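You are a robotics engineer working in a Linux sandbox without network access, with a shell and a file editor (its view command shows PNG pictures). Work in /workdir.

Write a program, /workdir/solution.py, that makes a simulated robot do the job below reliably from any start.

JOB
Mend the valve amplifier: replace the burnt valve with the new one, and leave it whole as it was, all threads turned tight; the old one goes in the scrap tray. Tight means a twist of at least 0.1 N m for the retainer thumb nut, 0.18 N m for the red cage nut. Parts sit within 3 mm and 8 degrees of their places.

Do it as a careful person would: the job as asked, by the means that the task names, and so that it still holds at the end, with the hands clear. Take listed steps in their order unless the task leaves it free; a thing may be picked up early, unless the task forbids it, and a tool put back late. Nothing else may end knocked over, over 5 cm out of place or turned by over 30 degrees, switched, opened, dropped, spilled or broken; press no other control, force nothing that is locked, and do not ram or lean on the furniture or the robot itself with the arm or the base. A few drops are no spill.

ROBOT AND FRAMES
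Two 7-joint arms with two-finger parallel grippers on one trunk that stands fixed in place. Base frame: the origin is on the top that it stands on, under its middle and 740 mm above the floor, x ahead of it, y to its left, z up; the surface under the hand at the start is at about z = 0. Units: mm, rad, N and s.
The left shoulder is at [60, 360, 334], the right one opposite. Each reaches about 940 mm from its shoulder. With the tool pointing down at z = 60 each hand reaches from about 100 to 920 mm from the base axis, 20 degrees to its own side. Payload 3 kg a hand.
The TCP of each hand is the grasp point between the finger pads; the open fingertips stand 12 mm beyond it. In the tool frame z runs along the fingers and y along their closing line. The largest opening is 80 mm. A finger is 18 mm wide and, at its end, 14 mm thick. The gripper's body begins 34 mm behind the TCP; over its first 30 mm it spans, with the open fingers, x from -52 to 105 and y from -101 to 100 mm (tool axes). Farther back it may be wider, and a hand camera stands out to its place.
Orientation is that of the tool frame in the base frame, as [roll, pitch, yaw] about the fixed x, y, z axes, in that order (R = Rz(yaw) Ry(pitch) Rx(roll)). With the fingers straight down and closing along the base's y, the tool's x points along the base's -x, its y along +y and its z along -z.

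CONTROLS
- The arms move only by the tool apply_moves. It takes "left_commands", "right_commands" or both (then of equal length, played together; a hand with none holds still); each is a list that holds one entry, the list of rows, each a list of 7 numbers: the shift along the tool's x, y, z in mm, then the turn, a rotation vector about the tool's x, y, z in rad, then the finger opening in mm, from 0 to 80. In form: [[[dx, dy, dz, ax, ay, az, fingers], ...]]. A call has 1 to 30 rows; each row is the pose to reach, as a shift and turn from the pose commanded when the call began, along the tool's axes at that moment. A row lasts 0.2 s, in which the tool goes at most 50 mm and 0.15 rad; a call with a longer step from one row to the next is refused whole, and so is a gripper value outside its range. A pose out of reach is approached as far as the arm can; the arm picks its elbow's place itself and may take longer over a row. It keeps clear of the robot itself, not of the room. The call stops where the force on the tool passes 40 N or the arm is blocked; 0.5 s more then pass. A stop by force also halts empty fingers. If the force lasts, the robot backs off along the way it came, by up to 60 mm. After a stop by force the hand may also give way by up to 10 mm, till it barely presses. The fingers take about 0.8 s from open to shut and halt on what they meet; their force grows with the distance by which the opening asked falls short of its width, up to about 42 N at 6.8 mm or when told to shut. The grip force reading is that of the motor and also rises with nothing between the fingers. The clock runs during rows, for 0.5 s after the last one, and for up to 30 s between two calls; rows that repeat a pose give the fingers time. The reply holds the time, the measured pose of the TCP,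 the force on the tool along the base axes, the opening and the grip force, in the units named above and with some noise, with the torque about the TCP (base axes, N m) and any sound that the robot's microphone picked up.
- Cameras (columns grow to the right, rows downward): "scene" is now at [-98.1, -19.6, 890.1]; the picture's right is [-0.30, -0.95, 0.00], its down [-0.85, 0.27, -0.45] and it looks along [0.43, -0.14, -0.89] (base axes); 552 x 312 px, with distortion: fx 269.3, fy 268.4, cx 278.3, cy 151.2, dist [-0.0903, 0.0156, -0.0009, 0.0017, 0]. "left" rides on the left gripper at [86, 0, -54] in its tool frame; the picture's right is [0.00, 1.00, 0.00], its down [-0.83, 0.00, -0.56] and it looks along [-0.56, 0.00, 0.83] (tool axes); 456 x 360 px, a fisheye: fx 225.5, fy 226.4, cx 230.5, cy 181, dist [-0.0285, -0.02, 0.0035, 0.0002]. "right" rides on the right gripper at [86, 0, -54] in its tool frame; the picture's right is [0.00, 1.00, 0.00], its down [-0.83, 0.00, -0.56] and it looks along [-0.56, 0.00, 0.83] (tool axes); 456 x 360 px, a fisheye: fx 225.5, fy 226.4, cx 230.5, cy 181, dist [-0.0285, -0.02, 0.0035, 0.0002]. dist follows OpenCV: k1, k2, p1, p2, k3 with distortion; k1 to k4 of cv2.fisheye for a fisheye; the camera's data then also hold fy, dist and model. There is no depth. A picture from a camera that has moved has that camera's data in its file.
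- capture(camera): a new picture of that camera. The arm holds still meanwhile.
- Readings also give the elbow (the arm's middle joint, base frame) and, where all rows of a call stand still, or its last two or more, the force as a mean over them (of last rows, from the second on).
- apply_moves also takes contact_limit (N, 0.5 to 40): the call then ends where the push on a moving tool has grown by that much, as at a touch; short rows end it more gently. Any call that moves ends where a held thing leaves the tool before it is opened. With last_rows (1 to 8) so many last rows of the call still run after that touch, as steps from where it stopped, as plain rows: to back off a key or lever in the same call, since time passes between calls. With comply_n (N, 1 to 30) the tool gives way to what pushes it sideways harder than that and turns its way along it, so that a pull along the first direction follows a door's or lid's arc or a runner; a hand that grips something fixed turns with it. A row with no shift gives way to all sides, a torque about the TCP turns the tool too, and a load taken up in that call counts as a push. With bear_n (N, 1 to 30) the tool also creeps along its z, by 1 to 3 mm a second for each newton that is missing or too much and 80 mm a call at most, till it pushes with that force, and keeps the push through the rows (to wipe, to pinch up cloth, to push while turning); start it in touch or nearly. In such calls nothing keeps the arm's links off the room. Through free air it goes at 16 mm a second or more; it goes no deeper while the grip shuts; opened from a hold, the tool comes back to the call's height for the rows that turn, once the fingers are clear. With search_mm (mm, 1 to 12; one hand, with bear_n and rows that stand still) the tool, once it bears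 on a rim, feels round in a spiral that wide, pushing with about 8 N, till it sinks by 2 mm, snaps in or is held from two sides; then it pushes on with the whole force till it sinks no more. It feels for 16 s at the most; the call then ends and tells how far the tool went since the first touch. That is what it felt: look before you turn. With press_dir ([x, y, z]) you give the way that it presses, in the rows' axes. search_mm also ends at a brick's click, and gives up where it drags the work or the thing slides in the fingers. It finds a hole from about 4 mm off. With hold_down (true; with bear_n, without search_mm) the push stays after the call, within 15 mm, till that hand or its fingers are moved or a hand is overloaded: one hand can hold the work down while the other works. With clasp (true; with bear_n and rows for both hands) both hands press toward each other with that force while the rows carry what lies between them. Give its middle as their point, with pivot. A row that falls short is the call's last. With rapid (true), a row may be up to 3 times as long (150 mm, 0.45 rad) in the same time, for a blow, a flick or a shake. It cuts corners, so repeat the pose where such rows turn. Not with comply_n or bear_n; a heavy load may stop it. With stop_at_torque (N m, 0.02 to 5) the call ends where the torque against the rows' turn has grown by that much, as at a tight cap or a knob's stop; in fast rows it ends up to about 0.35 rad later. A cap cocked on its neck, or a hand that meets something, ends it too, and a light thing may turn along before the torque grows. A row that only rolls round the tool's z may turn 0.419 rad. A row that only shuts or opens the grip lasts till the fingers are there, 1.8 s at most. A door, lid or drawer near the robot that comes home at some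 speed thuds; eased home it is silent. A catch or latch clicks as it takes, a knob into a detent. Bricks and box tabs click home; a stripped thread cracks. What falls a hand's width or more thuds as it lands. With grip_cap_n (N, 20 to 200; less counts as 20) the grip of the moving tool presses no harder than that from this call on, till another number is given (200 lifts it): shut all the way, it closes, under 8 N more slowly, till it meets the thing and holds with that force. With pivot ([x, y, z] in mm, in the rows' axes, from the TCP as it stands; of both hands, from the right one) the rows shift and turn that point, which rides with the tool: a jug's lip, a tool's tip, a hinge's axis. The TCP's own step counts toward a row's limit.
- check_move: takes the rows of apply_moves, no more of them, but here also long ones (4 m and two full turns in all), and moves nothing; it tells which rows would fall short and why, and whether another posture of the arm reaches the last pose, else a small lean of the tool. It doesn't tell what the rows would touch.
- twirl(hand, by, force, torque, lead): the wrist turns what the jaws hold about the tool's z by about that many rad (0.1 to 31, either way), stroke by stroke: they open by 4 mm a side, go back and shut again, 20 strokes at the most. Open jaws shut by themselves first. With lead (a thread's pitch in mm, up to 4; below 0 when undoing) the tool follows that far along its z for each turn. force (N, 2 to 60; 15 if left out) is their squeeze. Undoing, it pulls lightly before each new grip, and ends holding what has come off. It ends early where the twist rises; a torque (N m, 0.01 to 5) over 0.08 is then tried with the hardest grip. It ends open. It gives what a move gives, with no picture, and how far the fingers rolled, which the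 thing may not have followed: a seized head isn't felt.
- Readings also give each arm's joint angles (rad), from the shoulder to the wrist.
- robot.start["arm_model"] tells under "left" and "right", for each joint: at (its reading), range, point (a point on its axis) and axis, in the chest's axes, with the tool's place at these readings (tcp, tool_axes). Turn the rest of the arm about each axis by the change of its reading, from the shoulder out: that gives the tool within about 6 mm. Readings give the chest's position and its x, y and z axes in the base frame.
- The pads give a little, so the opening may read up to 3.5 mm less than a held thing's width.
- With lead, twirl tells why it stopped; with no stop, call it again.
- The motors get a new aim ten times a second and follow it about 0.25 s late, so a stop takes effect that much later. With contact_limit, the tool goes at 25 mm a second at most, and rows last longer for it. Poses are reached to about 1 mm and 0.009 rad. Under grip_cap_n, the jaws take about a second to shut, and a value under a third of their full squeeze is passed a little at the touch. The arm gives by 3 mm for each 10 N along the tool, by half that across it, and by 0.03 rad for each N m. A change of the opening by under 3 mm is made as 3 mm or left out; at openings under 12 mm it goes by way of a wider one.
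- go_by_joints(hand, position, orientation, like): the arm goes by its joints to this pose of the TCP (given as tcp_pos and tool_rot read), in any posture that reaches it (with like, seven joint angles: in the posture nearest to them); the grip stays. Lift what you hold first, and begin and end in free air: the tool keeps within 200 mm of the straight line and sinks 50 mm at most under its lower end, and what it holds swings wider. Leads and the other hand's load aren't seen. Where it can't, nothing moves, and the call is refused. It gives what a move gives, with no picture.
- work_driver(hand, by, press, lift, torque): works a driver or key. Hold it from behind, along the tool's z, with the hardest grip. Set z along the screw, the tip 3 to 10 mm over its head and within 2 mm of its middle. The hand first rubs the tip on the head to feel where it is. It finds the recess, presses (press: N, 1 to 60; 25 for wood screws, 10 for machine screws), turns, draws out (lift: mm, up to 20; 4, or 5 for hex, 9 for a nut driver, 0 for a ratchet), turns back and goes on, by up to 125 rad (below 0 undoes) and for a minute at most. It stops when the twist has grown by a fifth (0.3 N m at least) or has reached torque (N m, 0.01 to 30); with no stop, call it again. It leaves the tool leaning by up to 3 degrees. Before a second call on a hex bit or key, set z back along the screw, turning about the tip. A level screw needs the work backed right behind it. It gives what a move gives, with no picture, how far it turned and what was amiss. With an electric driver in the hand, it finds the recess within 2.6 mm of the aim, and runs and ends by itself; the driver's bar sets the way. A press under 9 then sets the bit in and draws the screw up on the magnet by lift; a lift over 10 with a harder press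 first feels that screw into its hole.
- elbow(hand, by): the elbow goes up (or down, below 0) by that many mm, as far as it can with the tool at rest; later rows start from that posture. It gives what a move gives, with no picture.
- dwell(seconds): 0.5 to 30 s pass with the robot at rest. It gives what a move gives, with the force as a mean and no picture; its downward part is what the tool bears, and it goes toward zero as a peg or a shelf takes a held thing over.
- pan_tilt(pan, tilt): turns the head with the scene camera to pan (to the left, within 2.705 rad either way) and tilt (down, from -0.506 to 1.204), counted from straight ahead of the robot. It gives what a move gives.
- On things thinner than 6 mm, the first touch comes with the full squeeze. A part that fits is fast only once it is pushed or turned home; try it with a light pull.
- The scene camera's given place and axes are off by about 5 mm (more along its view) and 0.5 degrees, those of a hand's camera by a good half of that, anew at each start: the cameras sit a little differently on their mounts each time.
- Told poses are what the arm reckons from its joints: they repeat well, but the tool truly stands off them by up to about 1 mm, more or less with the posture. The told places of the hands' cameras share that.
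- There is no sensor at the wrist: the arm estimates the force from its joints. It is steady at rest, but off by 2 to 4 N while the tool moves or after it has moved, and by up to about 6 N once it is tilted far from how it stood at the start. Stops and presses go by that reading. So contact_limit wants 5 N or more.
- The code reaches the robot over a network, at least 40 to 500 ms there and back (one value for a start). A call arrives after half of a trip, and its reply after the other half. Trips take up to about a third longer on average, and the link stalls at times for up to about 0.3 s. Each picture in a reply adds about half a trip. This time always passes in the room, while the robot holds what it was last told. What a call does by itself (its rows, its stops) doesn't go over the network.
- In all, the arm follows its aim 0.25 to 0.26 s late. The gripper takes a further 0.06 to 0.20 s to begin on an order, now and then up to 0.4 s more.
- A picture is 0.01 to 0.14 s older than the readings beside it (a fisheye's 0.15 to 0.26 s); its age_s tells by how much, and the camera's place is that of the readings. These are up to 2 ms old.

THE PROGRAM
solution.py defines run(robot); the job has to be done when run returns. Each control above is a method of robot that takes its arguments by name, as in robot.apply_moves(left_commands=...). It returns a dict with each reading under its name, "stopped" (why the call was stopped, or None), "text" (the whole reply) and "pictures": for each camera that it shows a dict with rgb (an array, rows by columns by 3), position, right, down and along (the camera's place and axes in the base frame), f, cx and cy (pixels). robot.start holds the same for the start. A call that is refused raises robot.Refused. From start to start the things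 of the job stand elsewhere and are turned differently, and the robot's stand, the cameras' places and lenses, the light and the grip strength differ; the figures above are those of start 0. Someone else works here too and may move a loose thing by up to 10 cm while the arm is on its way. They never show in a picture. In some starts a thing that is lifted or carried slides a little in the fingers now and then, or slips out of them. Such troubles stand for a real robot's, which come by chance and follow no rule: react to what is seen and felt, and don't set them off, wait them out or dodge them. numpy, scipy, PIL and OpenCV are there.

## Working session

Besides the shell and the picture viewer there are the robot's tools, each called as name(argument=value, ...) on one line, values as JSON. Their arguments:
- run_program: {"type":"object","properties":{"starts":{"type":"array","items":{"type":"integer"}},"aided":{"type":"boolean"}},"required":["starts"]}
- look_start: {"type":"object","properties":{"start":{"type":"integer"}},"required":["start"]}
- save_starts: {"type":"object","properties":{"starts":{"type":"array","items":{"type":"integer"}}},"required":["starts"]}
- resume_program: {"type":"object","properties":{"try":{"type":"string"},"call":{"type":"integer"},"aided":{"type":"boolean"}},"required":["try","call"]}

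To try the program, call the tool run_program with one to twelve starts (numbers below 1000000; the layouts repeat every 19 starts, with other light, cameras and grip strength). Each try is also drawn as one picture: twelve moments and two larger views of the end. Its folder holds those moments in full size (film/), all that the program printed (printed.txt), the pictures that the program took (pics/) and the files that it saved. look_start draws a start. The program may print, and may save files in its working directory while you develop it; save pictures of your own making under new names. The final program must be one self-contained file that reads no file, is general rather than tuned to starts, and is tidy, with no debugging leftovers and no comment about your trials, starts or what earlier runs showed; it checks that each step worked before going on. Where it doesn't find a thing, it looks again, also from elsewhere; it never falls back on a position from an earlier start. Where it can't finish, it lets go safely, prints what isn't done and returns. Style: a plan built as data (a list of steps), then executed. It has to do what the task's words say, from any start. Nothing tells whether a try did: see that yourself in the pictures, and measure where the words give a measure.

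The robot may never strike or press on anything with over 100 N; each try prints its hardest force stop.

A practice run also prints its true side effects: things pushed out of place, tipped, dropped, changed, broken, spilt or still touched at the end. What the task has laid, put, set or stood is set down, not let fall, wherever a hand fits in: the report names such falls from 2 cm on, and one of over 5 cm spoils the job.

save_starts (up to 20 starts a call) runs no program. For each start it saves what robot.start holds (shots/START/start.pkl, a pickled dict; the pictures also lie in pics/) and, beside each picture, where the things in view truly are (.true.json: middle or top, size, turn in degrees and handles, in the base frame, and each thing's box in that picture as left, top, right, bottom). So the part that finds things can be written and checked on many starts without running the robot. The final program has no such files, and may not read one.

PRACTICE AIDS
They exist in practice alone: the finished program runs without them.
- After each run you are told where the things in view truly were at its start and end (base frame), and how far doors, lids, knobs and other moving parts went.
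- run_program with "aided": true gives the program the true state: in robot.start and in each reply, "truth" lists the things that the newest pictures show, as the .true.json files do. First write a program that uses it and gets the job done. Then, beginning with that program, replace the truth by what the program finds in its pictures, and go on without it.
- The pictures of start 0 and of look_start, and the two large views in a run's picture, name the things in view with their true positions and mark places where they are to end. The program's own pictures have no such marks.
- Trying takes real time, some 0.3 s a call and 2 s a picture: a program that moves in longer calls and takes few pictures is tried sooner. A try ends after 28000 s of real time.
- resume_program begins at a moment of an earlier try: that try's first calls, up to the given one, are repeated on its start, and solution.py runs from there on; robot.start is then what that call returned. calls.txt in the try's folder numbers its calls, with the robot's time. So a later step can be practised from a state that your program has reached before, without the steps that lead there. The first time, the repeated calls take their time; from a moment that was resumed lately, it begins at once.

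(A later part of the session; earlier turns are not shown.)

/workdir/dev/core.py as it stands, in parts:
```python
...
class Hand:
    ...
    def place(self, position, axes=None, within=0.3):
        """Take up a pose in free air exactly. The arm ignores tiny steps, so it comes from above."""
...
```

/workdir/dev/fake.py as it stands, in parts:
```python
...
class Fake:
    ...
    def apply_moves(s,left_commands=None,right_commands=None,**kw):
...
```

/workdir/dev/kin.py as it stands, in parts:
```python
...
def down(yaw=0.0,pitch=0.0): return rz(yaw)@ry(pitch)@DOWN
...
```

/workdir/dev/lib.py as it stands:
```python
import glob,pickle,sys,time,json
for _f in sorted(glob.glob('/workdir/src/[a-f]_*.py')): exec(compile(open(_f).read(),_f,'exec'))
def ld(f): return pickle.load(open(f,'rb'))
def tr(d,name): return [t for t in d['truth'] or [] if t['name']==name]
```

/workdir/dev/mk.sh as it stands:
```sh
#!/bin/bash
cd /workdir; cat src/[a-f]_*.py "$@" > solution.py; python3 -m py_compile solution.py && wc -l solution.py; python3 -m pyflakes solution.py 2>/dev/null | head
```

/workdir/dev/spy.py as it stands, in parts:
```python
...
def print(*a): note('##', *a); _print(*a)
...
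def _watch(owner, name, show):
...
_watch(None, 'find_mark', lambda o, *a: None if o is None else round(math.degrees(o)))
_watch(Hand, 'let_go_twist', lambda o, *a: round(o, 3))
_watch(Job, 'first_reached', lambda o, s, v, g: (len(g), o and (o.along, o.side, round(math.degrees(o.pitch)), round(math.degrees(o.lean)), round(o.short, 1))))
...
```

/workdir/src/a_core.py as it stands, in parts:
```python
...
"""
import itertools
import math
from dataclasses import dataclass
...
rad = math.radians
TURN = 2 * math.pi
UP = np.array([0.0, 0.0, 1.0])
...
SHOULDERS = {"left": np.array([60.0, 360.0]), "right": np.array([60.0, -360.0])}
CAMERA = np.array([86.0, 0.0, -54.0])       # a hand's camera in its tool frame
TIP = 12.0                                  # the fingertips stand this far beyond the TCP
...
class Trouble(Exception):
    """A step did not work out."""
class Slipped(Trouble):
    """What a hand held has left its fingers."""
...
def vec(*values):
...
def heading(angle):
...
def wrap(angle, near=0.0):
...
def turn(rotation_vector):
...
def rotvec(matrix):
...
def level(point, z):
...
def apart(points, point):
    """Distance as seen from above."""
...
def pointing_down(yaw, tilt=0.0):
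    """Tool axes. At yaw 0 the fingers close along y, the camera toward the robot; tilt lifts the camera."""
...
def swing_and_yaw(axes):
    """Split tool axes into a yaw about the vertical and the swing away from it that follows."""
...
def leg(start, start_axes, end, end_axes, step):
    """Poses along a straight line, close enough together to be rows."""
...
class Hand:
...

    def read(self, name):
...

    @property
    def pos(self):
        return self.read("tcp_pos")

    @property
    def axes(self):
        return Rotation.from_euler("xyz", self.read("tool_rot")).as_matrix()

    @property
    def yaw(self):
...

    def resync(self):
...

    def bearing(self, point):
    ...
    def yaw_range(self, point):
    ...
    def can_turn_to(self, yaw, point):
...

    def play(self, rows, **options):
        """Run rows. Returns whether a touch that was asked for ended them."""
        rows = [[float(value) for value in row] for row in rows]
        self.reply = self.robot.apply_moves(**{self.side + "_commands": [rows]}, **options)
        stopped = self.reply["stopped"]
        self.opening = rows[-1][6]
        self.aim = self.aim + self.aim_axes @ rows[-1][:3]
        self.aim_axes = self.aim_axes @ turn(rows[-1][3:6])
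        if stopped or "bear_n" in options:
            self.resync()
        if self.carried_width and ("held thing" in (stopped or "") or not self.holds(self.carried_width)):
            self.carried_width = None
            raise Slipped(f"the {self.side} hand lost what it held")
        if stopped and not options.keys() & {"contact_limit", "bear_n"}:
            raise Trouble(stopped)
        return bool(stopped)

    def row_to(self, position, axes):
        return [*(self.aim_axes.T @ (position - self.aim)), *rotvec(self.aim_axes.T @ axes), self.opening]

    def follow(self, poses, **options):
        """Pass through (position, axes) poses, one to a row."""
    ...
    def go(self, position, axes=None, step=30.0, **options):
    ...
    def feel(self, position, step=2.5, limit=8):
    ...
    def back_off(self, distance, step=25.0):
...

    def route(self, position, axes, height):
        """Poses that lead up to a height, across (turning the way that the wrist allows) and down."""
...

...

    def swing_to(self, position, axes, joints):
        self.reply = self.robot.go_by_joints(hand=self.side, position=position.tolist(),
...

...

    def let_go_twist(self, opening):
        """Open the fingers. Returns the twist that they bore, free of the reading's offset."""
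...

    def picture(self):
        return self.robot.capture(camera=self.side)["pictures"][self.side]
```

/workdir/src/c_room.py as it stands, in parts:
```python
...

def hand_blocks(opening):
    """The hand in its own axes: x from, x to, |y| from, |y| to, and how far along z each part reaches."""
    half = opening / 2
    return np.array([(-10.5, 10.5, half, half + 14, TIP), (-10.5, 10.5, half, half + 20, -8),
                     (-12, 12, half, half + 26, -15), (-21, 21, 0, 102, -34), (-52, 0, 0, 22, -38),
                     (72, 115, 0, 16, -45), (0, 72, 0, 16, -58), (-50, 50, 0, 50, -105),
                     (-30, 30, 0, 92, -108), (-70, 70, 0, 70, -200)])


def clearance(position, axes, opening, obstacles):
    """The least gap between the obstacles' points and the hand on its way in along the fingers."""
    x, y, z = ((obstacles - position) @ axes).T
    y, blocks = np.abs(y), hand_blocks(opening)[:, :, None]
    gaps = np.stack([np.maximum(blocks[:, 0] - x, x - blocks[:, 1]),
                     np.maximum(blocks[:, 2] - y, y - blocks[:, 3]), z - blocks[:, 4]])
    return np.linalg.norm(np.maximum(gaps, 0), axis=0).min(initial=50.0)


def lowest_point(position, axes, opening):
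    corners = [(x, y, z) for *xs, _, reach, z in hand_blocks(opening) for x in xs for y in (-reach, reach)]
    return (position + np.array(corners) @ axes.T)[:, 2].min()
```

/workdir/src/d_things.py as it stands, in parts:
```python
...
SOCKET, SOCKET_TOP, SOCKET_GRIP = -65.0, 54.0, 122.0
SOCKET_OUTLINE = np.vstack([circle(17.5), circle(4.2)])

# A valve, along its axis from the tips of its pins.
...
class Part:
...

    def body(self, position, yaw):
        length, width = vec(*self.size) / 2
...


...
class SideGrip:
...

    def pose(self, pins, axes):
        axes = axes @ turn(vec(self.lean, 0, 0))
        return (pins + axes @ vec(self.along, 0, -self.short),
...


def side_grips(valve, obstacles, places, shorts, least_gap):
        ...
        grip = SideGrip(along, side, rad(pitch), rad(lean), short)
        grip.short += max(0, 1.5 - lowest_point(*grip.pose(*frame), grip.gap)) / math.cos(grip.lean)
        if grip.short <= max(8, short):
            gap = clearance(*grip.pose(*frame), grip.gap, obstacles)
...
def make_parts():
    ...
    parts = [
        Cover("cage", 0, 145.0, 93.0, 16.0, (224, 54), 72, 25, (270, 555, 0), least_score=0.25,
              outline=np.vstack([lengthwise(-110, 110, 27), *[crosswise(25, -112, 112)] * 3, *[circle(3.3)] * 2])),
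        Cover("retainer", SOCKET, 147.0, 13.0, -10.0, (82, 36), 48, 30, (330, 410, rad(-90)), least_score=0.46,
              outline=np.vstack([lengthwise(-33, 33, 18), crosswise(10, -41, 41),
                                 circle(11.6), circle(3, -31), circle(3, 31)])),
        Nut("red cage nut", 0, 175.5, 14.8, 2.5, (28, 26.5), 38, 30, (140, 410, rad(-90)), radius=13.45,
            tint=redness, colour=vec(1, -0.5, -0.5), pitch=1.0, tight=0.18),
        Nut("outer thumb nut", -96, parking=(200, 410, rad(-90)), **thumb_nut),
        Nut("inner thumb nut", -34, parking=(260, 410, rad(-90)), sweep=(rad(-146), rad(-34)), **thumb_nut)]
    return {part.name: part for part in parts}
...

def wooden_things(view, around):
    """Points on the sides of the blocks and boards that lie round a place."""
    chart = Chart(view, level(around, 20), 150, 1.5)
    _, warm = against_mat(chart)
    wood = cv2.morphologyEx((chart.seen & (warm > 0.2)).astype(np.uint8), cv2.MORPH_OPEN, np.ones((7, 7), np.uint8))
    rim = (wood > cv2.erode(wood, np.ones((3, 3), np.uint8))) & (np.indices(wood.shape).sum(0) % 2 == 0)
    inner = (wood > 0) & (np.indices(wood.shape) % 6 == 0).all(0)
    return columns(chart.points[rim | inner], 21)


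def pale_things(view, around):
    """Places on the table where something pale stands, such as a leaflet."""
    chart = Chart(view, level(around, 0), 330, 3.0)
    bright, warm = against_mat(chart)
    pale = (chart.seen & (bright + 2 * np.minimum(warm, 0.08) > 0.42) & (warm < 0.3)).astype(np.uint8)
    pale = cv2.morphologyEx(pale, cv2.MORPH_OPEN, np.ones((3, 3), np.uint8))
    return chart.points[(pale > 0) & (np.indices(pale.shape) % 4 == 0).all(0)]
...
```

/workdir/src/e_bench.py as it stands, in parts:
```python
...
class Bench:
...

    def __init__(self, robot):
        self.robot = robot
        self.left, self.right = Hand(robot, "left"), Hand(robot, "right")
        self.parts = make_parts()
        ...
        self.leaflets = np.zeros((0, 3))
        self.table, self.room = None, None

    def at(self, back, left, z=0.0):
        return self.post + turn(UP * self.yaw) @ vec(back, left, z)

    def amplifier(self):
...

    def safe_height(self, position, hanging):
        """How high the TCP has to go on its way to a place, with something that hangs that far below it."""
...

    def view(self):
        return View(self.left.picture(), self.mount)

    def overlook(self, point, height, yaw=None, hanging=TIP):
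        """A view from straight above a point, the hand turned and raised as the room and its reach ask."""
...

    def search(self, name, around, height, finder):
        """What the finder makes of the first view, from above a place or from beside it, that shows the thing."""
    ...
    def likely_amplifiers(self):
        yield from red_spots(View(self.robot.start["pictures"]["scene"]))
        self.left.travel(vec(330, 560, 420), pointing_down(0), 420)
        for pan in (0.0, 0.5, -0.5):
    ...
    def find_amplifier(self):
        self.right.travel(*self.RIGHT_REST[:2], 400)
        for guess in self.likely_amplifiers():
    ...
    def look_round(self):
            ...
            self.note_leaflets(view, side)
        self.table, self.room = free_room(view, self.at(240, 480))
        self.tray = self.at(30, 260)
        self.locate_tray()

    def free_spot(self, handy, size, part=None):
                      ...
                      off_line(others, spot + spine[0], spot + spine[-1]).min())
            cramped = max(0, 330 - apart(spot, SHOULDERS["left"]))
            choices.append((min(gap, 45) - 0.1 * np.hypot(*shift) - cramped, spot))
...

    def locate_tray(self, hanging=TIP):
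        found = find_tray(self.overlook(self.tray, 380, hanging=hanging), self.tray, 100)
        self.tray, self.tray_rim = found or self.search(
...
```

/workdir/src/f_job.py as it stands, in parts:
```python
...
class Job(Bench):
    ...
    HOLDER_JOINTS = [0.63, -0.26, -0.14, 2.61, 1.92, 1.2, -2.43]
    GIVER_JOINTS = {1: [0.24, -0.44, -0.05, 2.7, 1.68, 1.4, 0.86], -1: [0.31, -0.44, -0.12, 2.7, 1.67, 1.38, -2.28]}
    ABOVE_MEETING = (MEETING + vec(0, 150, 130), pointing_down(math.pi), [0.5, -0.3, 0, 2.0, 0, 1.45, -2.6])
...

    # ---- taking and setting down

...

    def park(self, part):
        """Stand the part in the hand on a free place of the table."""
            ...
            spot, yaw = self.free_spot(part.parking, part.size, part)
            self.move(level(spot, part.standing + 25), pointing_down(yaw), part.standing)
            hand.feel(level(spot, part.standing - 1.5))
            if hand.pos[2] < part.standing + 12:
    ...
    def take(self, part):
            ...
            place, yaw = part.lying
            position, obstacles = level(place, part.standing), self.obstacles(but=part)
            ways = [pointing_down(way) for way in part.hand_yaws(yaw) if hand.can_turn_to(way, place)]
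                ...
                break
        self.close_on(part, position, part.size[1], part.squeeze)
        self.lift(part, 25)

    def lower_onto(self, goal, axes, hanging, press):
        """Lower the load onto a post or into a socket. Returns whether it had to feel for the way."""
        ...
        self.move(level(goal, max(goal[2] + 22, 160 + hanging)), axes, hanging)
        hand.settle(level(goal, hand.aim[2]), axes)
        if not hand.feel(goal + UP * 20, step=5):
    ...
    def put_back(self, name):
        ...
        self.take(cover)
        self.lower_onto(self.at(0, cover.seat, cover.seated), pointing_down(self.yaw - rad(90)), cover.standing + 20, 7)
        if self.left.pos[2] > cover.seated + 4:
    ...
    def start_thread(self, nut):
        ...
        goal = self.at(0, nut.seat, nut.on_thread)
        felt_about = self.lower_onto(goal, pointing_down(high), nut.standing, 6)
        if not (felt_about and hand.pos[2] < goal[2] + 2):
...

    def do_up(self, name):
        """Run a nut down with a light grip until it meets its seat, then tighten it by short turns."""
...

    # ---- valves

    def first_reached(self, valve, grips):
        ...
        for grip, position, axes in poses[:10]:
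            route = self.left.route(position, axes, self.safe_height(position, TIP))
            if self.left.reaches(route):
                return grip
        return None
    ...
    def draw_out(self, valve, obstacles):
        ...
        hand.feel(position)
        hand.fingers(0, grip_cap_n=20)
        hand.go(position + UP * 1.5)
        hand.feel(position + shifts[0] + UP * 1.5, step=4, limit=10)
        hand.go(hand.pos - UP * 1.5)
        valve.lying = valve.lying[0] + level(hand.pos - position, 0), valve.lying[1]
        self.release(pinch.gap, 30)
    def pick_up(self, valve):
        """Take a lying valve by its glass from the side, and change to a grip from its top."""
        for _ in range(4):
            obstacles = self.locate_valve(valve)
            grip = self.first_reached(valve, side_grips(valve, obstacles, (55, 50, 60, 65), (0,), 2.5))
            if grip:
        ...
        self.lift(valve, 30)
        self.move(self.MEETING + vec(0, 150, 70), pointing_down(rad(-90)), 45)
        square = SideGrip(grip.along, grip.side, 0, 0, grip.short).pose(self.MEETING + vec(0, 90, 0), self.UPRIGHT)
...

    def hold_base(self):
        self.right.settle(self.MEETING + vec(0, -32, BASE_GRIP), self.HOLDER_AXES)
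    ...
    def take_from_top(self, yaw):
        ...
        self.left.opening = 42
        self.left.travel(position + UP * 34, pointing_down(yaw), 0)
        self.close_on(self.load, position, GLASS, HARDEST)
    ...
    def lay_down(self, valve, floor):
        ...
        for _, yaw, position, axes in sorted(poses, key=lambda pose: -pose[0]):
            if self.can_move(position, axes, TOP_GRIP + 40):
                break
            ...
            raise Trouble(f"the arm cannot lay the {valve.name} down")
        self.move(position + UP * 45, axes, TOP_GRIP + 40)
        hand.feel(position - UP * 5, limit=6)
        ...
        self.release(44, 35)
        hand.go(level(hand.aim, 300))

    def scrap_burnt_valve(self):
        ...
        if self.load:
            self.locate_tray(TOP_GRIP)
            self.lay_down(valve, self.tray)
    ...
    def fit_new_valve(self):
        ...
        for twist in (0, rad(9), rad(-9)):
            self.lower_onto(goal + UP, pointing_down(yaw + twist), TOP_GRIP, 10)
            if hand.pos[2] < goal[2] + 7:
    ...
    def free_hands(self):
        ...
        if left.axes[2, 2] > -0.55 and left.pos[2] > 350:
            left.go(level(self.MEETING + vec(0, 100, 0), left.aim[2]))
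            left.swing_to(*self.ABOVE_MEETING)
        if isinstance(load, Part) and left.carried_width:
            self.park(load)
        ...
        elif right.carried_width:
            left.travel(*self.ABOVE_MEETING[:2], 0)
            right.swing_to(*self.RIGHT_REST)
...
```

View /workdir/dev/o.png

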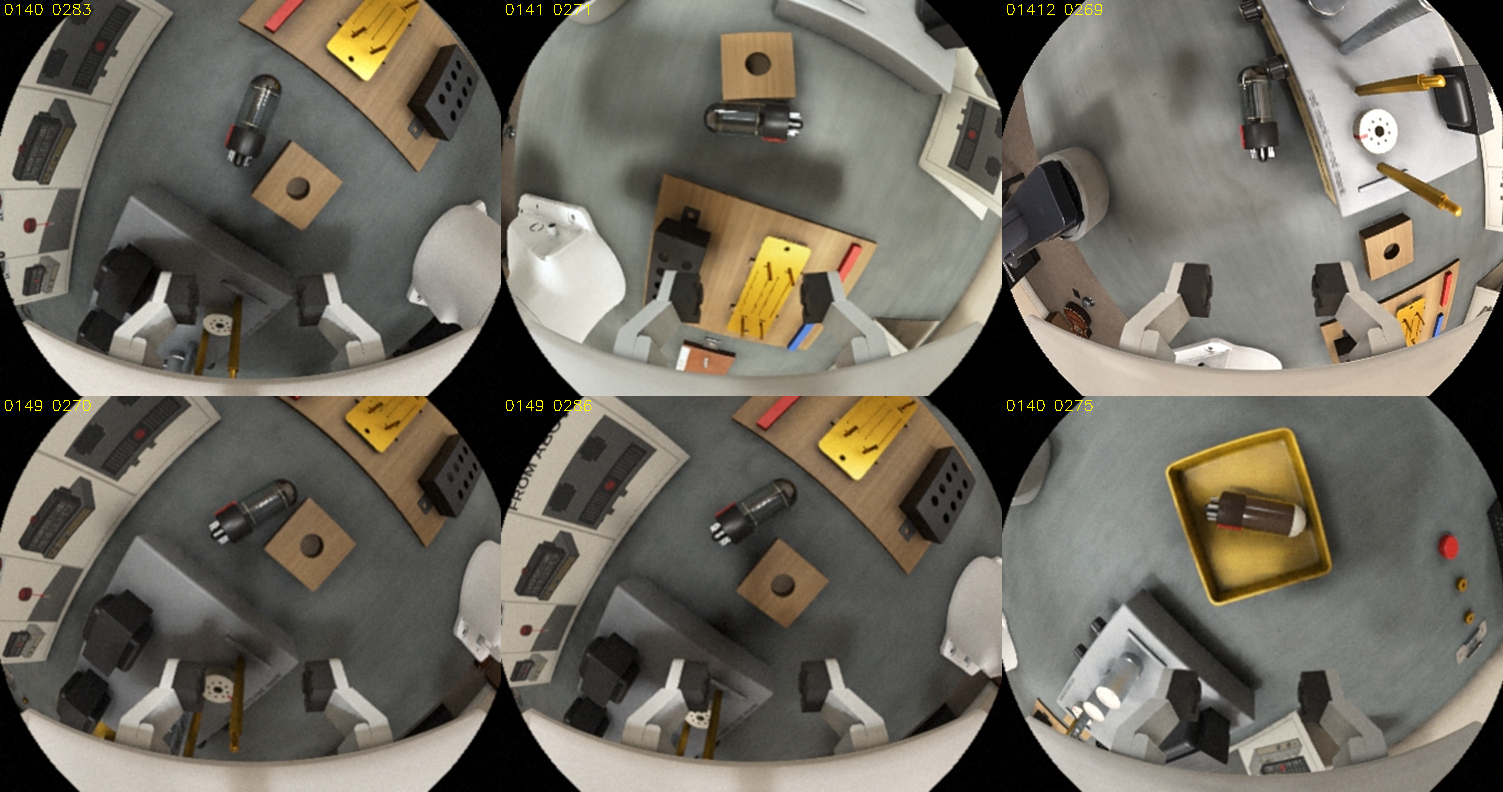

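```bash
cd /workdir; cp -r src dev/old/src_016; python3 - <<'EOF'
import re
def sub(path, old, new, count=1):
    s=open(path).read()
    assert old in s, (path, old[:60])
    open(path,'w').write(s.replace(old,new,count))
def between(path, a, b, new):
    s=open(path).read(); i=s.index(a); j=s.index(b,i)
    open(path,'w').write(s[:i]+new+s[j:])
A,B,C,D,E,F=['src/'+n for n in ('a_core.py','b_vis.py','c_room.py','d_things.py','e_bench.py','f_job.py')]

# ---- core
between(A,'    def play(self, rows','    def row_to','''    def play(self, rows, **options):
        """Run rows. Returns whether a touch that was asked for ended them."""
        rows = [[float(value) for value in row] for row in rows]
        self.reply = self.robot.apply_moves(**{self.side + "_commands": [rows]}, **options)
        stopped = self.reply["stopped"]
        self.opening = rows[-1][6]
        self.aim = self.aim + self.aim_axes @ rows[-1][:3]
        self.aim_axes = self.aim_axes @ turn(rows[-1][3:6])
        if stopped or "bear_n" in options:
            self.resync()
        elif np.linalg.norm(self.pos - self.aim) > 12 or np.linalg.norm(rotvec(self.axes.T @ self.aim_axes)) > 0.12:
            self.resync()
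            raise Trouble(f"the {self.side} arm falls short")
        if self.carried_width and ("held thing" in (stopped or "") or not self.holds(self.carried_width)):
            self.carried_width = None
            raise Slipped(f"the {self.side} hand lost what it held")
        if stopped and not options.keys() & {"contact_limit", "bear_n"}:
            raise Trouble(stopped)
        return bool(stopped)

''')
between(A,'    def route(self','    def swing_to','''    def route(self, position, axes, floor=lambda *pose: 0.0, bow=0.0):
        """Poses that lead up, across and down. On the way the hand turns as the wrist allows,
        stays above the floor, a function of its pose, and swerves sideways by that share of the distance."""
        way = level(position - self.aim, 0)
        swing, yaw = swing_and_yaw(self.aim_axes)[0], self.yaw
        end_swing, end_yaw = swing_and_yaw(axes)
        end_yaw = wrap(end_yaw, np.mean(self.yaw_range(position)))
        angle, length = abs(end_yaw - yaw) + np.linalg.norm(end_swing - swing), np.linalg.norm(way)
        shares = np.linspace(0, 1, 1 + max(1, math.ceil(length * (1 + abs(bow)) / 36), math.ceil(angle / 0.145)))
        track = [(self.aim + share * way + bow * math.sin(math.pi * share) * np.cross(UP, way),
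                  turn(swing + share * (end_swing - swing)) @ pointing_down(yaw + share * (end_yaw - yaw)))
                 for share in shares]
        heights = np.maximum([floor(*pose) for pose in track], min(self.aim[2], position[2]))
        heights[[0, -1]] = np.maximum(heights[[0, -1]], (self.aim[2], position[2]))
        heights = (heights - 0.8 * length * np.abs(shares - shares[:, None])).max(axis=1)
        across = [(level(point, height), turned) for (point, turned), height in zip(track, heights)]
        near = level(position, min(heights[-1], position[2] + 36))
        return (leg(self.aim, self.aim_axes, *across[0], 30) + across + across[-1:]
                + leg(*across[-1], near, axes, 30) + leg(near, axes, position, axes, 12))

    def reaches(self, poses):
        rows = [[float(value) for value in self.row_to(*pose)] for pose in poses[::-3][::-1][-30:]]
        return "fall short" not in self.robot.check_move(**{self.side + "_commands": [rows]})["text"]

    def travel(self, position, axes, height=0.0):
        self.follow(self.route(position, axes, lambda *pose: height))

''')
between(A,'    def let_go_twist','    def picture','''    def twirl(self, angle, torque, pitch):
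        """Turn a nut in with a light grip, and on with the hardest one once it meets its seat.
        Returns whether the twist rose to the torque, and whether the seat was felt at all."""
        self.reply = self.robot.twirl(hand=self.side, by=angle, force=20, torque=torque, lead=pitch)
        self.opening, self.carried_width = float(self.read("grip_width")), None
        self.resync()
        return "torque asked for" in (self.reply["stopped"] or ""), self.reply["strokes"] > 1

''')

# ---- room
between(C,'def hand_blocks','def clearance','''def hand_blocks(opening):
    """The hand in its own axes: x from, x to, |y| from, |y| to, and how far along z each part reaches."""
    half = opening / 2
    return np.array([(-10.5, 10.5, half, half + 14, TIP), (-10.5, 10.5, half, half + 20, -8),
                     (-12, 12, half, half + 26, -15), (-21, 21, 0, 102, -34), (-52, 0, 0, 22, -38),
                     (72, 115, 0, 16, -45), (0, 72, 0, 16, -58), (-50, 50, 0, 50, -105),
                     (-30, 30, 0, 92, -108), (-70, 70, 0, 70, -200), (-70, 70, 0, 70, -340)])


def plate(x_from, x_to, y_from, y_to, z):
    """Points on a rectangle across the tool's z and on its mirror image."""
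    xs, ys = (np.linspace(low, high, 2 + int((high - low) / 30)) for low, high in ((x_from, x_to), (y_from, y_to)))
    return np.array([(x, sign * y, z) for x in xs for y in ys for sign in (1, -1)])


def hand_points(opening):
    return np.vstack([plate(*block) for block in hand_blocks(opening)])


''')
s=open(C).read(); s=s[:s.index('def lowest_point')]+'''class Terrain:
    """The heights of what stands on the table, on a grid of centimetres and widened by three of them."""

    def __init__(self, points):
        heights = np.full((240, 240), 30, np.float32)
        np.maximum.at(heights, self.cells(points), points[:, 2])
        self.heights = cv2.dilate(heights, cv2.getStructuringElement(cv2.MORPH_ELLIPSE, (7, 7)))

    @staticmethod
    def cells(points):
        return tuple(np.clip(np.round(points[:, :2] / 10).astype(int) + 120, 0, 239).T)

    def floor(self, shape, position, axes):
        """The least height of the TCP at which a shape that rides with the tool passes well above it all."""
        offsets = shape @ axes.T
        return (self.heights[self.cells(position + offsets)] - offsets[:, 2]).max() + 18
'''
open(C,'w').write(s)
sub(A,'import itertools\n','import functools\nimport itertools\n')

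# ---- things
sub(D,'SOCKET_OUTLINE = np.vstack([circle(17.5), circle(4.2)])\n','')
sub(D,'''        grip.short += max(0, 1.5 - lowest_point(*grip.pose(*frame), grip.gap)) / math.cos(grip.lean)
''','''        position, axes = grip.pose(*frame)
        grip.short += max(0, 1.5 - position[2] - (hand_points(grip.gap) @ axes[2]).min()) / math.cos(grip.lean)
''')
sub(D,'''    def pose(self, pins, axes):
''','''    @property
    def chord(self):
        """The valve's width where the fingertips end."""
        radius = (GLASS if self.along > VALVE_MIDDLE else BASE) / 2
        above_axis = self.short - TIP * math.cos(self.pitch) - 6 * abs(math.sin(self.pitch))
        return 2 * math.sqrt(radius ** 2 - max(0, above_axis) ** 2)

    def pose(self, pins, axes):
''')
sub(D,'''    def body(self, position, yaw):''','''    @property
    def underside(self):
        return plate(-self.size[0] / 2, self.size[0] / 2, 0, self.size[1] / 2, self.standing)

    def body(self, position, yaw):''')
sub(D,'(270, 555, 0)','(250, 490, rad(-90))')
sub(D,'(330, 410, rad(-90))','(110, 490, rad(-90))')
sub(D,'(140, 410, rad(-90))','(130, 400, rad(-90))')
sub(D,'parking=(200, 410, rad(-90))','parking=(80, 400, rad(-90))')
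sub(D,'parking=(260, 410, rad(-90))','parking=(30, 430, rad(-90))')
between(D,'def wooden_things','def pale_things','''def wooden_things(view, around):
    """Points on the blocks and boards that lie round a place. Things may stand on a board."""
    chart = Chart(view, level(around, 20), 170, 1.5)
    _, warm = against_mat(chart)
    wood = cv2.morphologyEx((chart.seen & (warm > 0.2)).astype(np.uint8), cv2.MORPH_OPEN, np.ones((7, 7), np.uint8))
    rim = (wood > cv2.erode(wood, np.ones((3, 3), np.uint8))) & (np.indices(wood.shape).sum(0) % 2 == 0)
    sparse = (np.indices(wood.shape) % 6 == 0).all(0)
    boards = np.zeros_like(wood)
    for contour in cv2.findContours(wood, cv2.RETR_EXTERNAL, cv2.CHAIN_APPROX_SIMPLE)[0]:
        if max(cv2.minAreaRect(contour)[1]) * chart.cell > 130:
            cv2.fillConvexPoly(boards, cv2.convexHull(contour), 1)
    laden = cv2.erode(boards, cv2.getStructuringElement(cv2.MORPH_ELLIPSE, (25, 25))) > 0
    return np.vstack([columns(chart.points[rim | (wood > 0) & sparse], 21), columns(chart.points[laden & sparse], 49)])


''')

# ---- bench
sub(E,'''        self.table, self.room = None, None
''','''        self.table, self.room = None, None
        self.load = None            # the part or valve that is being carried
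        self.side_grip = None       # how the left hand holds a valve, unless from the top
        self.mishaps = 0
''')
between(E,'    def safe_height','    def view(self)','''    def shape(self):
        """The left hand and its load, as points in the tool's axes."""
        if isinstance(self.load, Part):
            load = [self.load.underside]
        elif self.load:
            load = [plate(-60, 60, 0, 0, 45) if self.side_grip else plate(0, 0, 0, 0, TOP_GRIP)]
        else:
            load = []
        return np.vstack([hand_points(self.left.opening), *load])

    def floor(self):
        return functools.partial(Terrain(self.obstacles()).floor, self.shape())

    def off_wall(self, position, axes):
        """Whether a pose keeps the hand and the wrist out of the unknown room behind the leaflet."""
        points = position + self.shape() @ axes.T
        return self.post is None or ((points - self.post) @ heading(self.yaw)).max() < 400

    def can_move(self, position, axes):
        return self.off_wall(position, axes) and self.left.reaches(self.left.route(position, axes, self.floor()))

    def move(self, position, axes):
        """Go to a pose over all that is in the way. A load goes round tall things if it can stay lower so."""
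        floor = self.floor()
        routes = {bow: self.left.route(position, axes, floor, bow)
                  for bow in ((0, 0.12, -0.12, 0.24, -0.24) if self.load else (0,))}

        def cost(bow):
            points = np.array([point for point, _ in routes[bow]])
            return points[:, 2].mean() + 80 * abs(bow) + 2 * max(0, 270 - apart(points, SHOULDERS["left"]).min())

        self.left.follow(next(routes[bow] for bow in sorted(routes, key=cost)
                              if bow == 0 or self.left.reaches(routes[bow])))

''')
between(E,'    def overlook(','    def search(','''    def overlook(self, point, height, yaw=None):
        """A view from straight above a point, the hand turned and raised as the room and its reach ask.
        After each mishap it prefers another side."""
        if yaw is None:
            far = apart(point, SHOULDERS["left"]) > 560
            yaw = self.left.bearing(point) - (rad(170) if far else 0)
        floor, poses = self.floor(), []
        for lift, swing in itertools.product((0, 60, 130, 220), np.roll((0, -45, 45, -90, 90, 180), -self.mishaps)):
            axes = pointing_down(yaw + rad(swing), rad(15))
            position = level(point, height + lift) - axes @ CAMERA
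            if (self.left.can_turn_to(yaw + rad(swing), position) and position[2] > floor(position, axes)
                    and self.off_wall(position, axes)):
                poses.append((position, axes))
        for pose in poses[:10]:
            if self.can_move(*pose):
                self.move(*pose)
                break
        return self.view()

''')
sub(E,'self.left.travel(vec(330, 560, 420), pointing_down(0), 420)','self.left.travel(vec(330, 560, 420), pointing_down(0), 400)')
sub(E,'self.right.travel(*self.RIGHT_REST[:2], 400)','self.right.travel(*self.RIGHT_REST[:2])')
sub(E,'self.free_room' if False else 'free_room(view, self.at(240, 480))','free_room(view, self.at(150, 460))')
sub(E,'cramped = max(0, 330 - apart(spot, SHOULDERS["left"]))','cramped = max(0, 305 - apart(spot, SHOULDERS["left"])) + max(0, handy[0] + shift[0] - 270)')
sub(E,'''    def locate_tray(self, hanging=TIP):
        found = find_tray(self.overlook(self.tray, 380, hanging=hanging), self.tray, 100)''','''    def locate_tray(self):
        found = find_tray(self.overlook(self.tray, 380), self.tray, 100)''')

# ---- job
between(F,'    GIVER_JOINTS','    # ---- taking and setting','\n')
sub(F,'''            self.move(level(spot, part.standing + 25), pointing_down(yaw), part.standing)
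''','''            yaw = self.handiest_yaw(part, level(spot, part.standing), yaw)
            self.move(level(spot, part.standing + 25), pointing_down(yaw))
''')
sub(F,'''    def park(self, part):''','''    def handiest_yaw(self, part, position, yaw):
        """The first of the hand's yaws at a part that leaves it room."""
        obstacles = self.obstacles(but=part)
        return max((way for way in part.hand_yaws(yaw) if self.left.can_turn_to(way, position)),
                   key=lambda way: min(10, clearance(position, pointing_down(way), part.gap, obstacles)))

    def park(self, part):''')
between(F,'            position, obstacles = level(place, part.standing)','        self.close_on(part, position','''            position = place - UP * part.top
            hand.opening = part.gap
            self.move(place + UP * 20, pointing_down(self.handiest_yaw(part, position, yaw)))
            if any(apart(seen, place) < 8 for seen, _ in self.sight(part, self.view(), place, 12, rad(4))):
                break
''')
between(F,'    def lower_onto','        hand.settle(level(goal','''    def lower_onto(self, goal, axes, press):
        """Lower the load onto a post or into a socket. Returns whether it had to feel for the way."""
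        hand = self.left
        self.move(level(goal, max(goal[2] + 22, self.floor()(goal, axes))), axes)
''')
sub(F,'pointing_down(self.yaw - rad(90)), cover.standing + 20, 7)','pointing_down(self.yaw - rad(90)), 7)')
sub(F,'pointing_down(high), nut.standing, 6)','pointing_down(high), 6)')
sub(F,'pointing_down(yaw + twist), TOP_GRIP, 10)','pointing_down(yaw + twist), 10)')
between(F,'    def do_up','    # ---- valves','''    def tighten(self, nut):
        """Turn a nut on by short strokes till the twist is well over the one asked for.
        If the fingers slip before that, a smaller margin has to do."""
        hand, slips = self.left, 0
        for _ in range(22):
            hand.wind_back(self.yaw - rad(45), nut.gap, max(nut.lowest, nut.on_thread))
            tight, seated = hand.twirl(1.4, nut.tight * (1.3 if slips < 2 else 1.1), nut.pitch)
            nut.undone = max(0, nut.undone - 1.4)
            slips += seated
            if tight:
                return
        raise Trouble(f"the {nut.name} does not come tight")

    def do_up(self, name):
        nut = self.parts[name]
        if nut.lying:
            self.start_thread(nut)
        low, high = self.sweep(nut)
        self.grip_on_thread(nut, high, 20)
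        while nut.undone > 0.85 * TURN:
            self.turn_nut(nut, high, max(low, high - nut.undone + 0.8 * TURN), 20)
        self.tighten(nut)
        nut.undone = 0.0
        self.left.back_off(30)

''')
sub(F,'''            route = self.left.route(position, axes, self.safe_height(position, TIP))
            if self.left.reaches(route):
''','''            if self.can_move(position, axes):
''')
sub(F,'''        hand.fingers(0, grip_cap_n=20)
        hand.go(position + UP * 1.5)
        hand.feel(position + shifts[0] + UP * 1.5, step=4, limit=10)
        hand.go(hand.pos - UP * 1.5)
''','''        hand.fingers(pinch.chord - 3.5, grip_cap_n=20)
        hand.feel(position + shifts[0] + UP, step=4, limit=12)
''')
between(F,'        self.move(self.MEETING + vec(0, 150, 70)','    def hold_base','''        self.move(self.MEETING + vec(0, 150, 60), pointing_down(rad(-90)))
        self.left.go(*SideGrip(grip.along, grip.side, 0, 0, grip.short).pose(self.MEETING + vec(0, 90, 0), self.UPRIGHT))
        self.right.fingers(52)
        self.right.swing_to(self.MEETING + vec(0, -60, BASE_GRIP), self.HOLDER_AXES, self.HOLDER_JOINTS)
        self.left.settle(*SideGrip(grip.along, grip.side, grip.pitch, 0, grip.short).pose(self.MEETING, self.UPRIGHT))
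        self.hold_base()
        self.left.fingers(44)
        self.side_grip = None
        self.left.back_off(40, step=15)
        self.point_down()
        self.take_from_top(rad(-180))

    def point_down(self):
        """From a level pose at the meeting place, draw the left hand back and turn its fingers down."""
        self.left.go(level(self.MEETING + vec(0, 90, 0), self.left.aim[2]))
        self.left.go(self.MEETING + vec(0, 120, 130), pointing_down(rad(-20 if self.left.axes[2, 0] > 0 else -135)))

''')
sub(F,'self.left.travel(position + UP * 34, pointing_down(yaw), 0)','self.left.travel(position + UP * 34, pointing_down(yaw), position[2] + 50)')
sub(F,'self.can_move(position, axes, TOP_GRIP + 40)','self.can_move(position, axes)')
sub(F,'self.move(position + UP * 45, axes, TOP_GRIP + 40)','self.move(position + UP * 45, axes)')
sub(F,'        hand.go(level(hand.aim, 300))\n','')
sub(F,'self.locate_tray(TOP_GRIP)','self.locate_tray()')
sub(F,'''            left.go(level(self.MEETING + vec(0, 100, 0), left.aim[2]))
            left.swing_to(*self.ABOVE_MEETING)
''','''            self.point_down()
''')
sub(F,'left.travel(*self.ABOVE_MEETING[:2], 0)','left.travel(self.MEETING + vec(0, 200, 130), pointing_down(0), self.MEETING[2] + 130)')
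sub(F,'''        for _ in range(4):
            try:
                step(self, *names)''','''        for self.mishaps in range(4):
            try:
                step(self, *names)''')
sub(F,'''    def __init__(self, robot):
        super().__init__(robot)
''','') if '    def __init__(self, robot):\n        super().__init__(robot)\n' in open(F).read() else None
sub('dev/spy.py',"_watch(Hand, 'let_go_twist', lambda o, *a: round(o, 3))","_watch(Hand, 'twirl', lambda o, *a: o)")
EOF
sed -n 1,22p src/f_job.py; grep -n "GIVER\|ABOVE_MEETING\|hanging\|safe_height\|lowest_point" src/*; dev/mk.sh dev/spy.py dev/x1.py
```

```text
# ---------------------------------------------------------------- the work

class Job(Bench):
    """The steps. Each one can be begun again after a mishap, from the state that things are then in."""

    SOCKET_YAW = rad(-52)           # the hand's yaw at the socket, between the studs and clear of the post
    MEETING = vec(450, 0, 400)      # the tips of a valve's pins while it changes hands
    UPRIGHT = np.array([UP, (-1, 0, 0), (0, -1, 0)]).T
    HOLDER_AXES = np.array([-UP, (-1, 0, 0), (0, 1, 0)]).T
    HOLDER_JOINTS = [0.63, -0.26, -0.14, 2.61, 1.92, 1.2, -2.43]

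    # ---- taking and setting down

    def close_on(self, thing, position, width, squeeze):
        """From a pose just short of a thing, go in carefully and grip it."""
        hand = self.left
        hand.settle(hand.aim, hand.aim_axes)
        if hand.feel(position, step=3.5) and np.linalg.norm(hand.pos - position) > 2.5:
            hand.go(position, step=2.5, contact_limit=6)
            if np.linalg.norm(hand.pos - position) > 2.5:
1584 solution.py
```

```bash
cd /workdir; cat dev/fake.py | head -60; grep -h "fingers rolled\|'strokes'" -r runs/005_start0/printed.txt | head -3 | cut -c1-200
```

```text
"""A stand-in robot without physics: only checks that a program's calls are well formed."""
import pickle, json, numpy as np, sys, os, math, copy
from scipy.spatial.transform import Rotation as Rot
class Refused(Exception): pass
class Fake:
    Refused=Refused
    def __init__(s,n):
        s.start=pickle.load(open(f'/workdir/shots/{n}/start.pkl','rb')); s.t=0
        s.start['truth']=sum((json.load(open(f'/workdir/shots/{n}/pics/000_{c}.true.json'))['things'] for c in ('scene','left','right')),[])
        s.st={k:v for k,v in s.start.items()}
    def apply_moves(s,left_commands=None,right_commands=None,**kw):
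        for h,c in (('left',left_commands),('right',right_commands)):
            if c is None: continue
            rows=np.array(c[0]); assert 1<=len(rows)<=30,len(rows); prev=np.zeros(7); prevR=np.eye(3)
            p=np.array(s.st[h+'_tcp_pos']); R=Rot.from_euler('xyz',s.st[h+'_tool_rot']).as_matrix(); dq=0
            for r in rows:
                Rr=Rot.from_rotvec(r[3:6]).as_matrix(); d=Rot.from_matrix(prevR.T@Rr).as_rotvec(); dq+=d[2]
                assert np.linalg.norm(r[:3]-prev[:3])<=50.01,rows
                assert np.linalg.norm(d)<=0.1501 or (np.linalg.norm(d[:2])<1e-6 and abs(d[2])<=0.419),(d,rows)
                prev=r; prevR=Rr
            s.t+=len(rows)*.2+.7; sg=1 if h=='left' else -1; p2=p+R@r[:3]
            az=lambda p: math.atan2(p[1]-360*sg,p[0]-60)
            q=list(s.st[h+'_joint angles']); q[6]+=sg*(-dq-(az(p2)-az(p))); s.st[h+'_joint angles']=q
            if not -3.65<q[6]<2.08: print('WRIST',h,q[6])
            s.st[h+'_tcp_pos']=np.round(p2,1).tolist(); s.st[h+'_tool_rot']=Rot.from_matrix(R@Rr).as_euler('xyz').tolist(); s.st[h+'_grip_width']=r[6]
        s.st['t']=round(s.t,1); return dict(s.st)
    def capture(s,camera): return {k:s.st[k] for k in ('pictures','truth','stopped')}
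    def dwell(s,seconds): return dict(s.st)
    def go_by_joints(s,hand,position,orientation,like=None):
        s.st[hand+'_tcp_pos']=list(position); s.st[hand+'_tool_rot']=list(orientation); s.st[hand+'_joint angles']=list(like); return dict(s.st)
if __name__=='__main__':
    n=int(sys.argv[1]); os.makedirs(f'/tmp/start{n}',exist_ok=True); os.chdir(f'/tmp/start{n}'); sys.path.insert(0,'/workdir')
    import solution; solution.run(Fake(n))
fingers rolled: -16.232
TWIRL {'by': -31, 'force': 25, 'lead': -1.0} {'stopped': 'it has come off its thread and is still held', 't': 192.5, 'fingers rolled': -15.708, 'strokes': 6}
fingers rolled: -15.708
```

```bash
cd /workdir; cat > dev/t18.py <<'EOF'
exec(open('dev/lib.py').read())
sys.path.insert(0,'dev'); from fake import Fake
class F2(Fake):
    def check_move(s,**k): return {'text':''}
L=pickle.load(open('dev/layouts.pkl','rb'))
def block(t,top=None):
    sx,sy,sz=t['size']; return solid((-sx/2,sx/2),(-sy/2,sy/2),top or t['foot_top_z'][1])@turn(UP*rad(t['yaw'])).T+level(t['centre'],0)
for k in (0,1,3,5,7,9,14):
    N,(dx,dy,az),T=L[k]
    r=F2(k); r.start['stopped']=None; r.st['stopped']=None; r.st['text']=''
    J=Job(r); J.post=level(N,0)
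    lf=T['leaflet']; a=rad(lf['yaw']+90); c=level(lf['centre'],0)
    feet=np.array([c-96*heading(a)+s*heading(a+rad(90)) for s in range(-210,211,10)])
    J.leaflets=columns(feet,265,0.33*heading(0))
    out=[]
    for name,z in (('red cage nut',203),('cage',185),('outer thumb nut',185),('retainer',187)):
        p=J.parts[name]; J.load=None
        J.move(J.at(0,p.seat,z),pointing_down(rad(-90))); J.load=p; J.left.opening=0
        rec=[]; f=J.left.follow
        J.left.follow=lambda poses,**o:(rec.append(poses),f(poses,**o))[1]
        spot=J.at(*p.parking[:2])
        while apart(spot,SHOULDERS['left'])<305: spot[0]+=15
        t0=time.time(); J.move(level(spot,p.standing+25),pointing_down(rad(-90))); J.left.follow=f
        P=np.array([q for q,_ in rec[0]]); out.append((name[:5],len(P),int(P[:,2].max()),int(P[:,2].mean()),int(apart(P,SHOULDERS['left']).min()),round(time.time()-t0,2)))
        p.lying=(level(spot,p.height),rad(-90))
    print(k,N,out)
EOF
python3 dev/t18.py
```

```text
0 [304. -88.] [('red c', 18, 206, 120, 370, 0.01), ('cage', 25, 285, 204, 421, 0.01), ('outer', 20, 210, 121, 327, 0.01), ('retai', 23, 205, 120, 339, 0.01)]
1 [254. 112.] [('red c', 18, 206, 120, 261, 0.01), ('cage', 25, 285, 215, 285, 0.01), ('outer', 22, 210, 135, 296, 0.01), ('retai', 23, 205, 120, 251, 0.01)]
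3 [304. -88.] [('red c', 18, 206, 120, 370, 0.01), ('cage', 25, 285, 204, 421, 0.01), ('outer', 20, 210, 121, 327, 0.01), ('retai', 23, 205, 120, 339, 0.01)]
5 [254.  12.] [('red c', 18, 206, 120, 292, 0.01), ('cage', 25, 285, 214, 331, 0.01), ('outer', 22, 210, 121, 285, 0.01), ('retai', 23, 205, 120, 270, 0.01)]
7 [254. -38.] [('red c', 18, 206, 127, 307, 0.01), ('cage', 25, 285, 207, 353, 0.01), ('outer', 22, 210, 123, 309, 0.01), ('retai', 23, 205, 117, 280, 0.01)]
9 [304.  12.] [('red c', 18, 206, 120, 339, 0.01), ('cage', 25, 285, 204, 375, 0.01), ('outer', 20, 210, 121, 311, 0.01), ('retai', 23, 205, 120, 319, 0.01)]
14 [254. -38.] [('red c', 20, 206, 117, 324, 0.01), ('cage', 25, 285, 204, 353, 0.01), ('outer', 22, 210, 123, 309, 0.01), ('retai', 23, 205, 117, 280, 0.01)]
```

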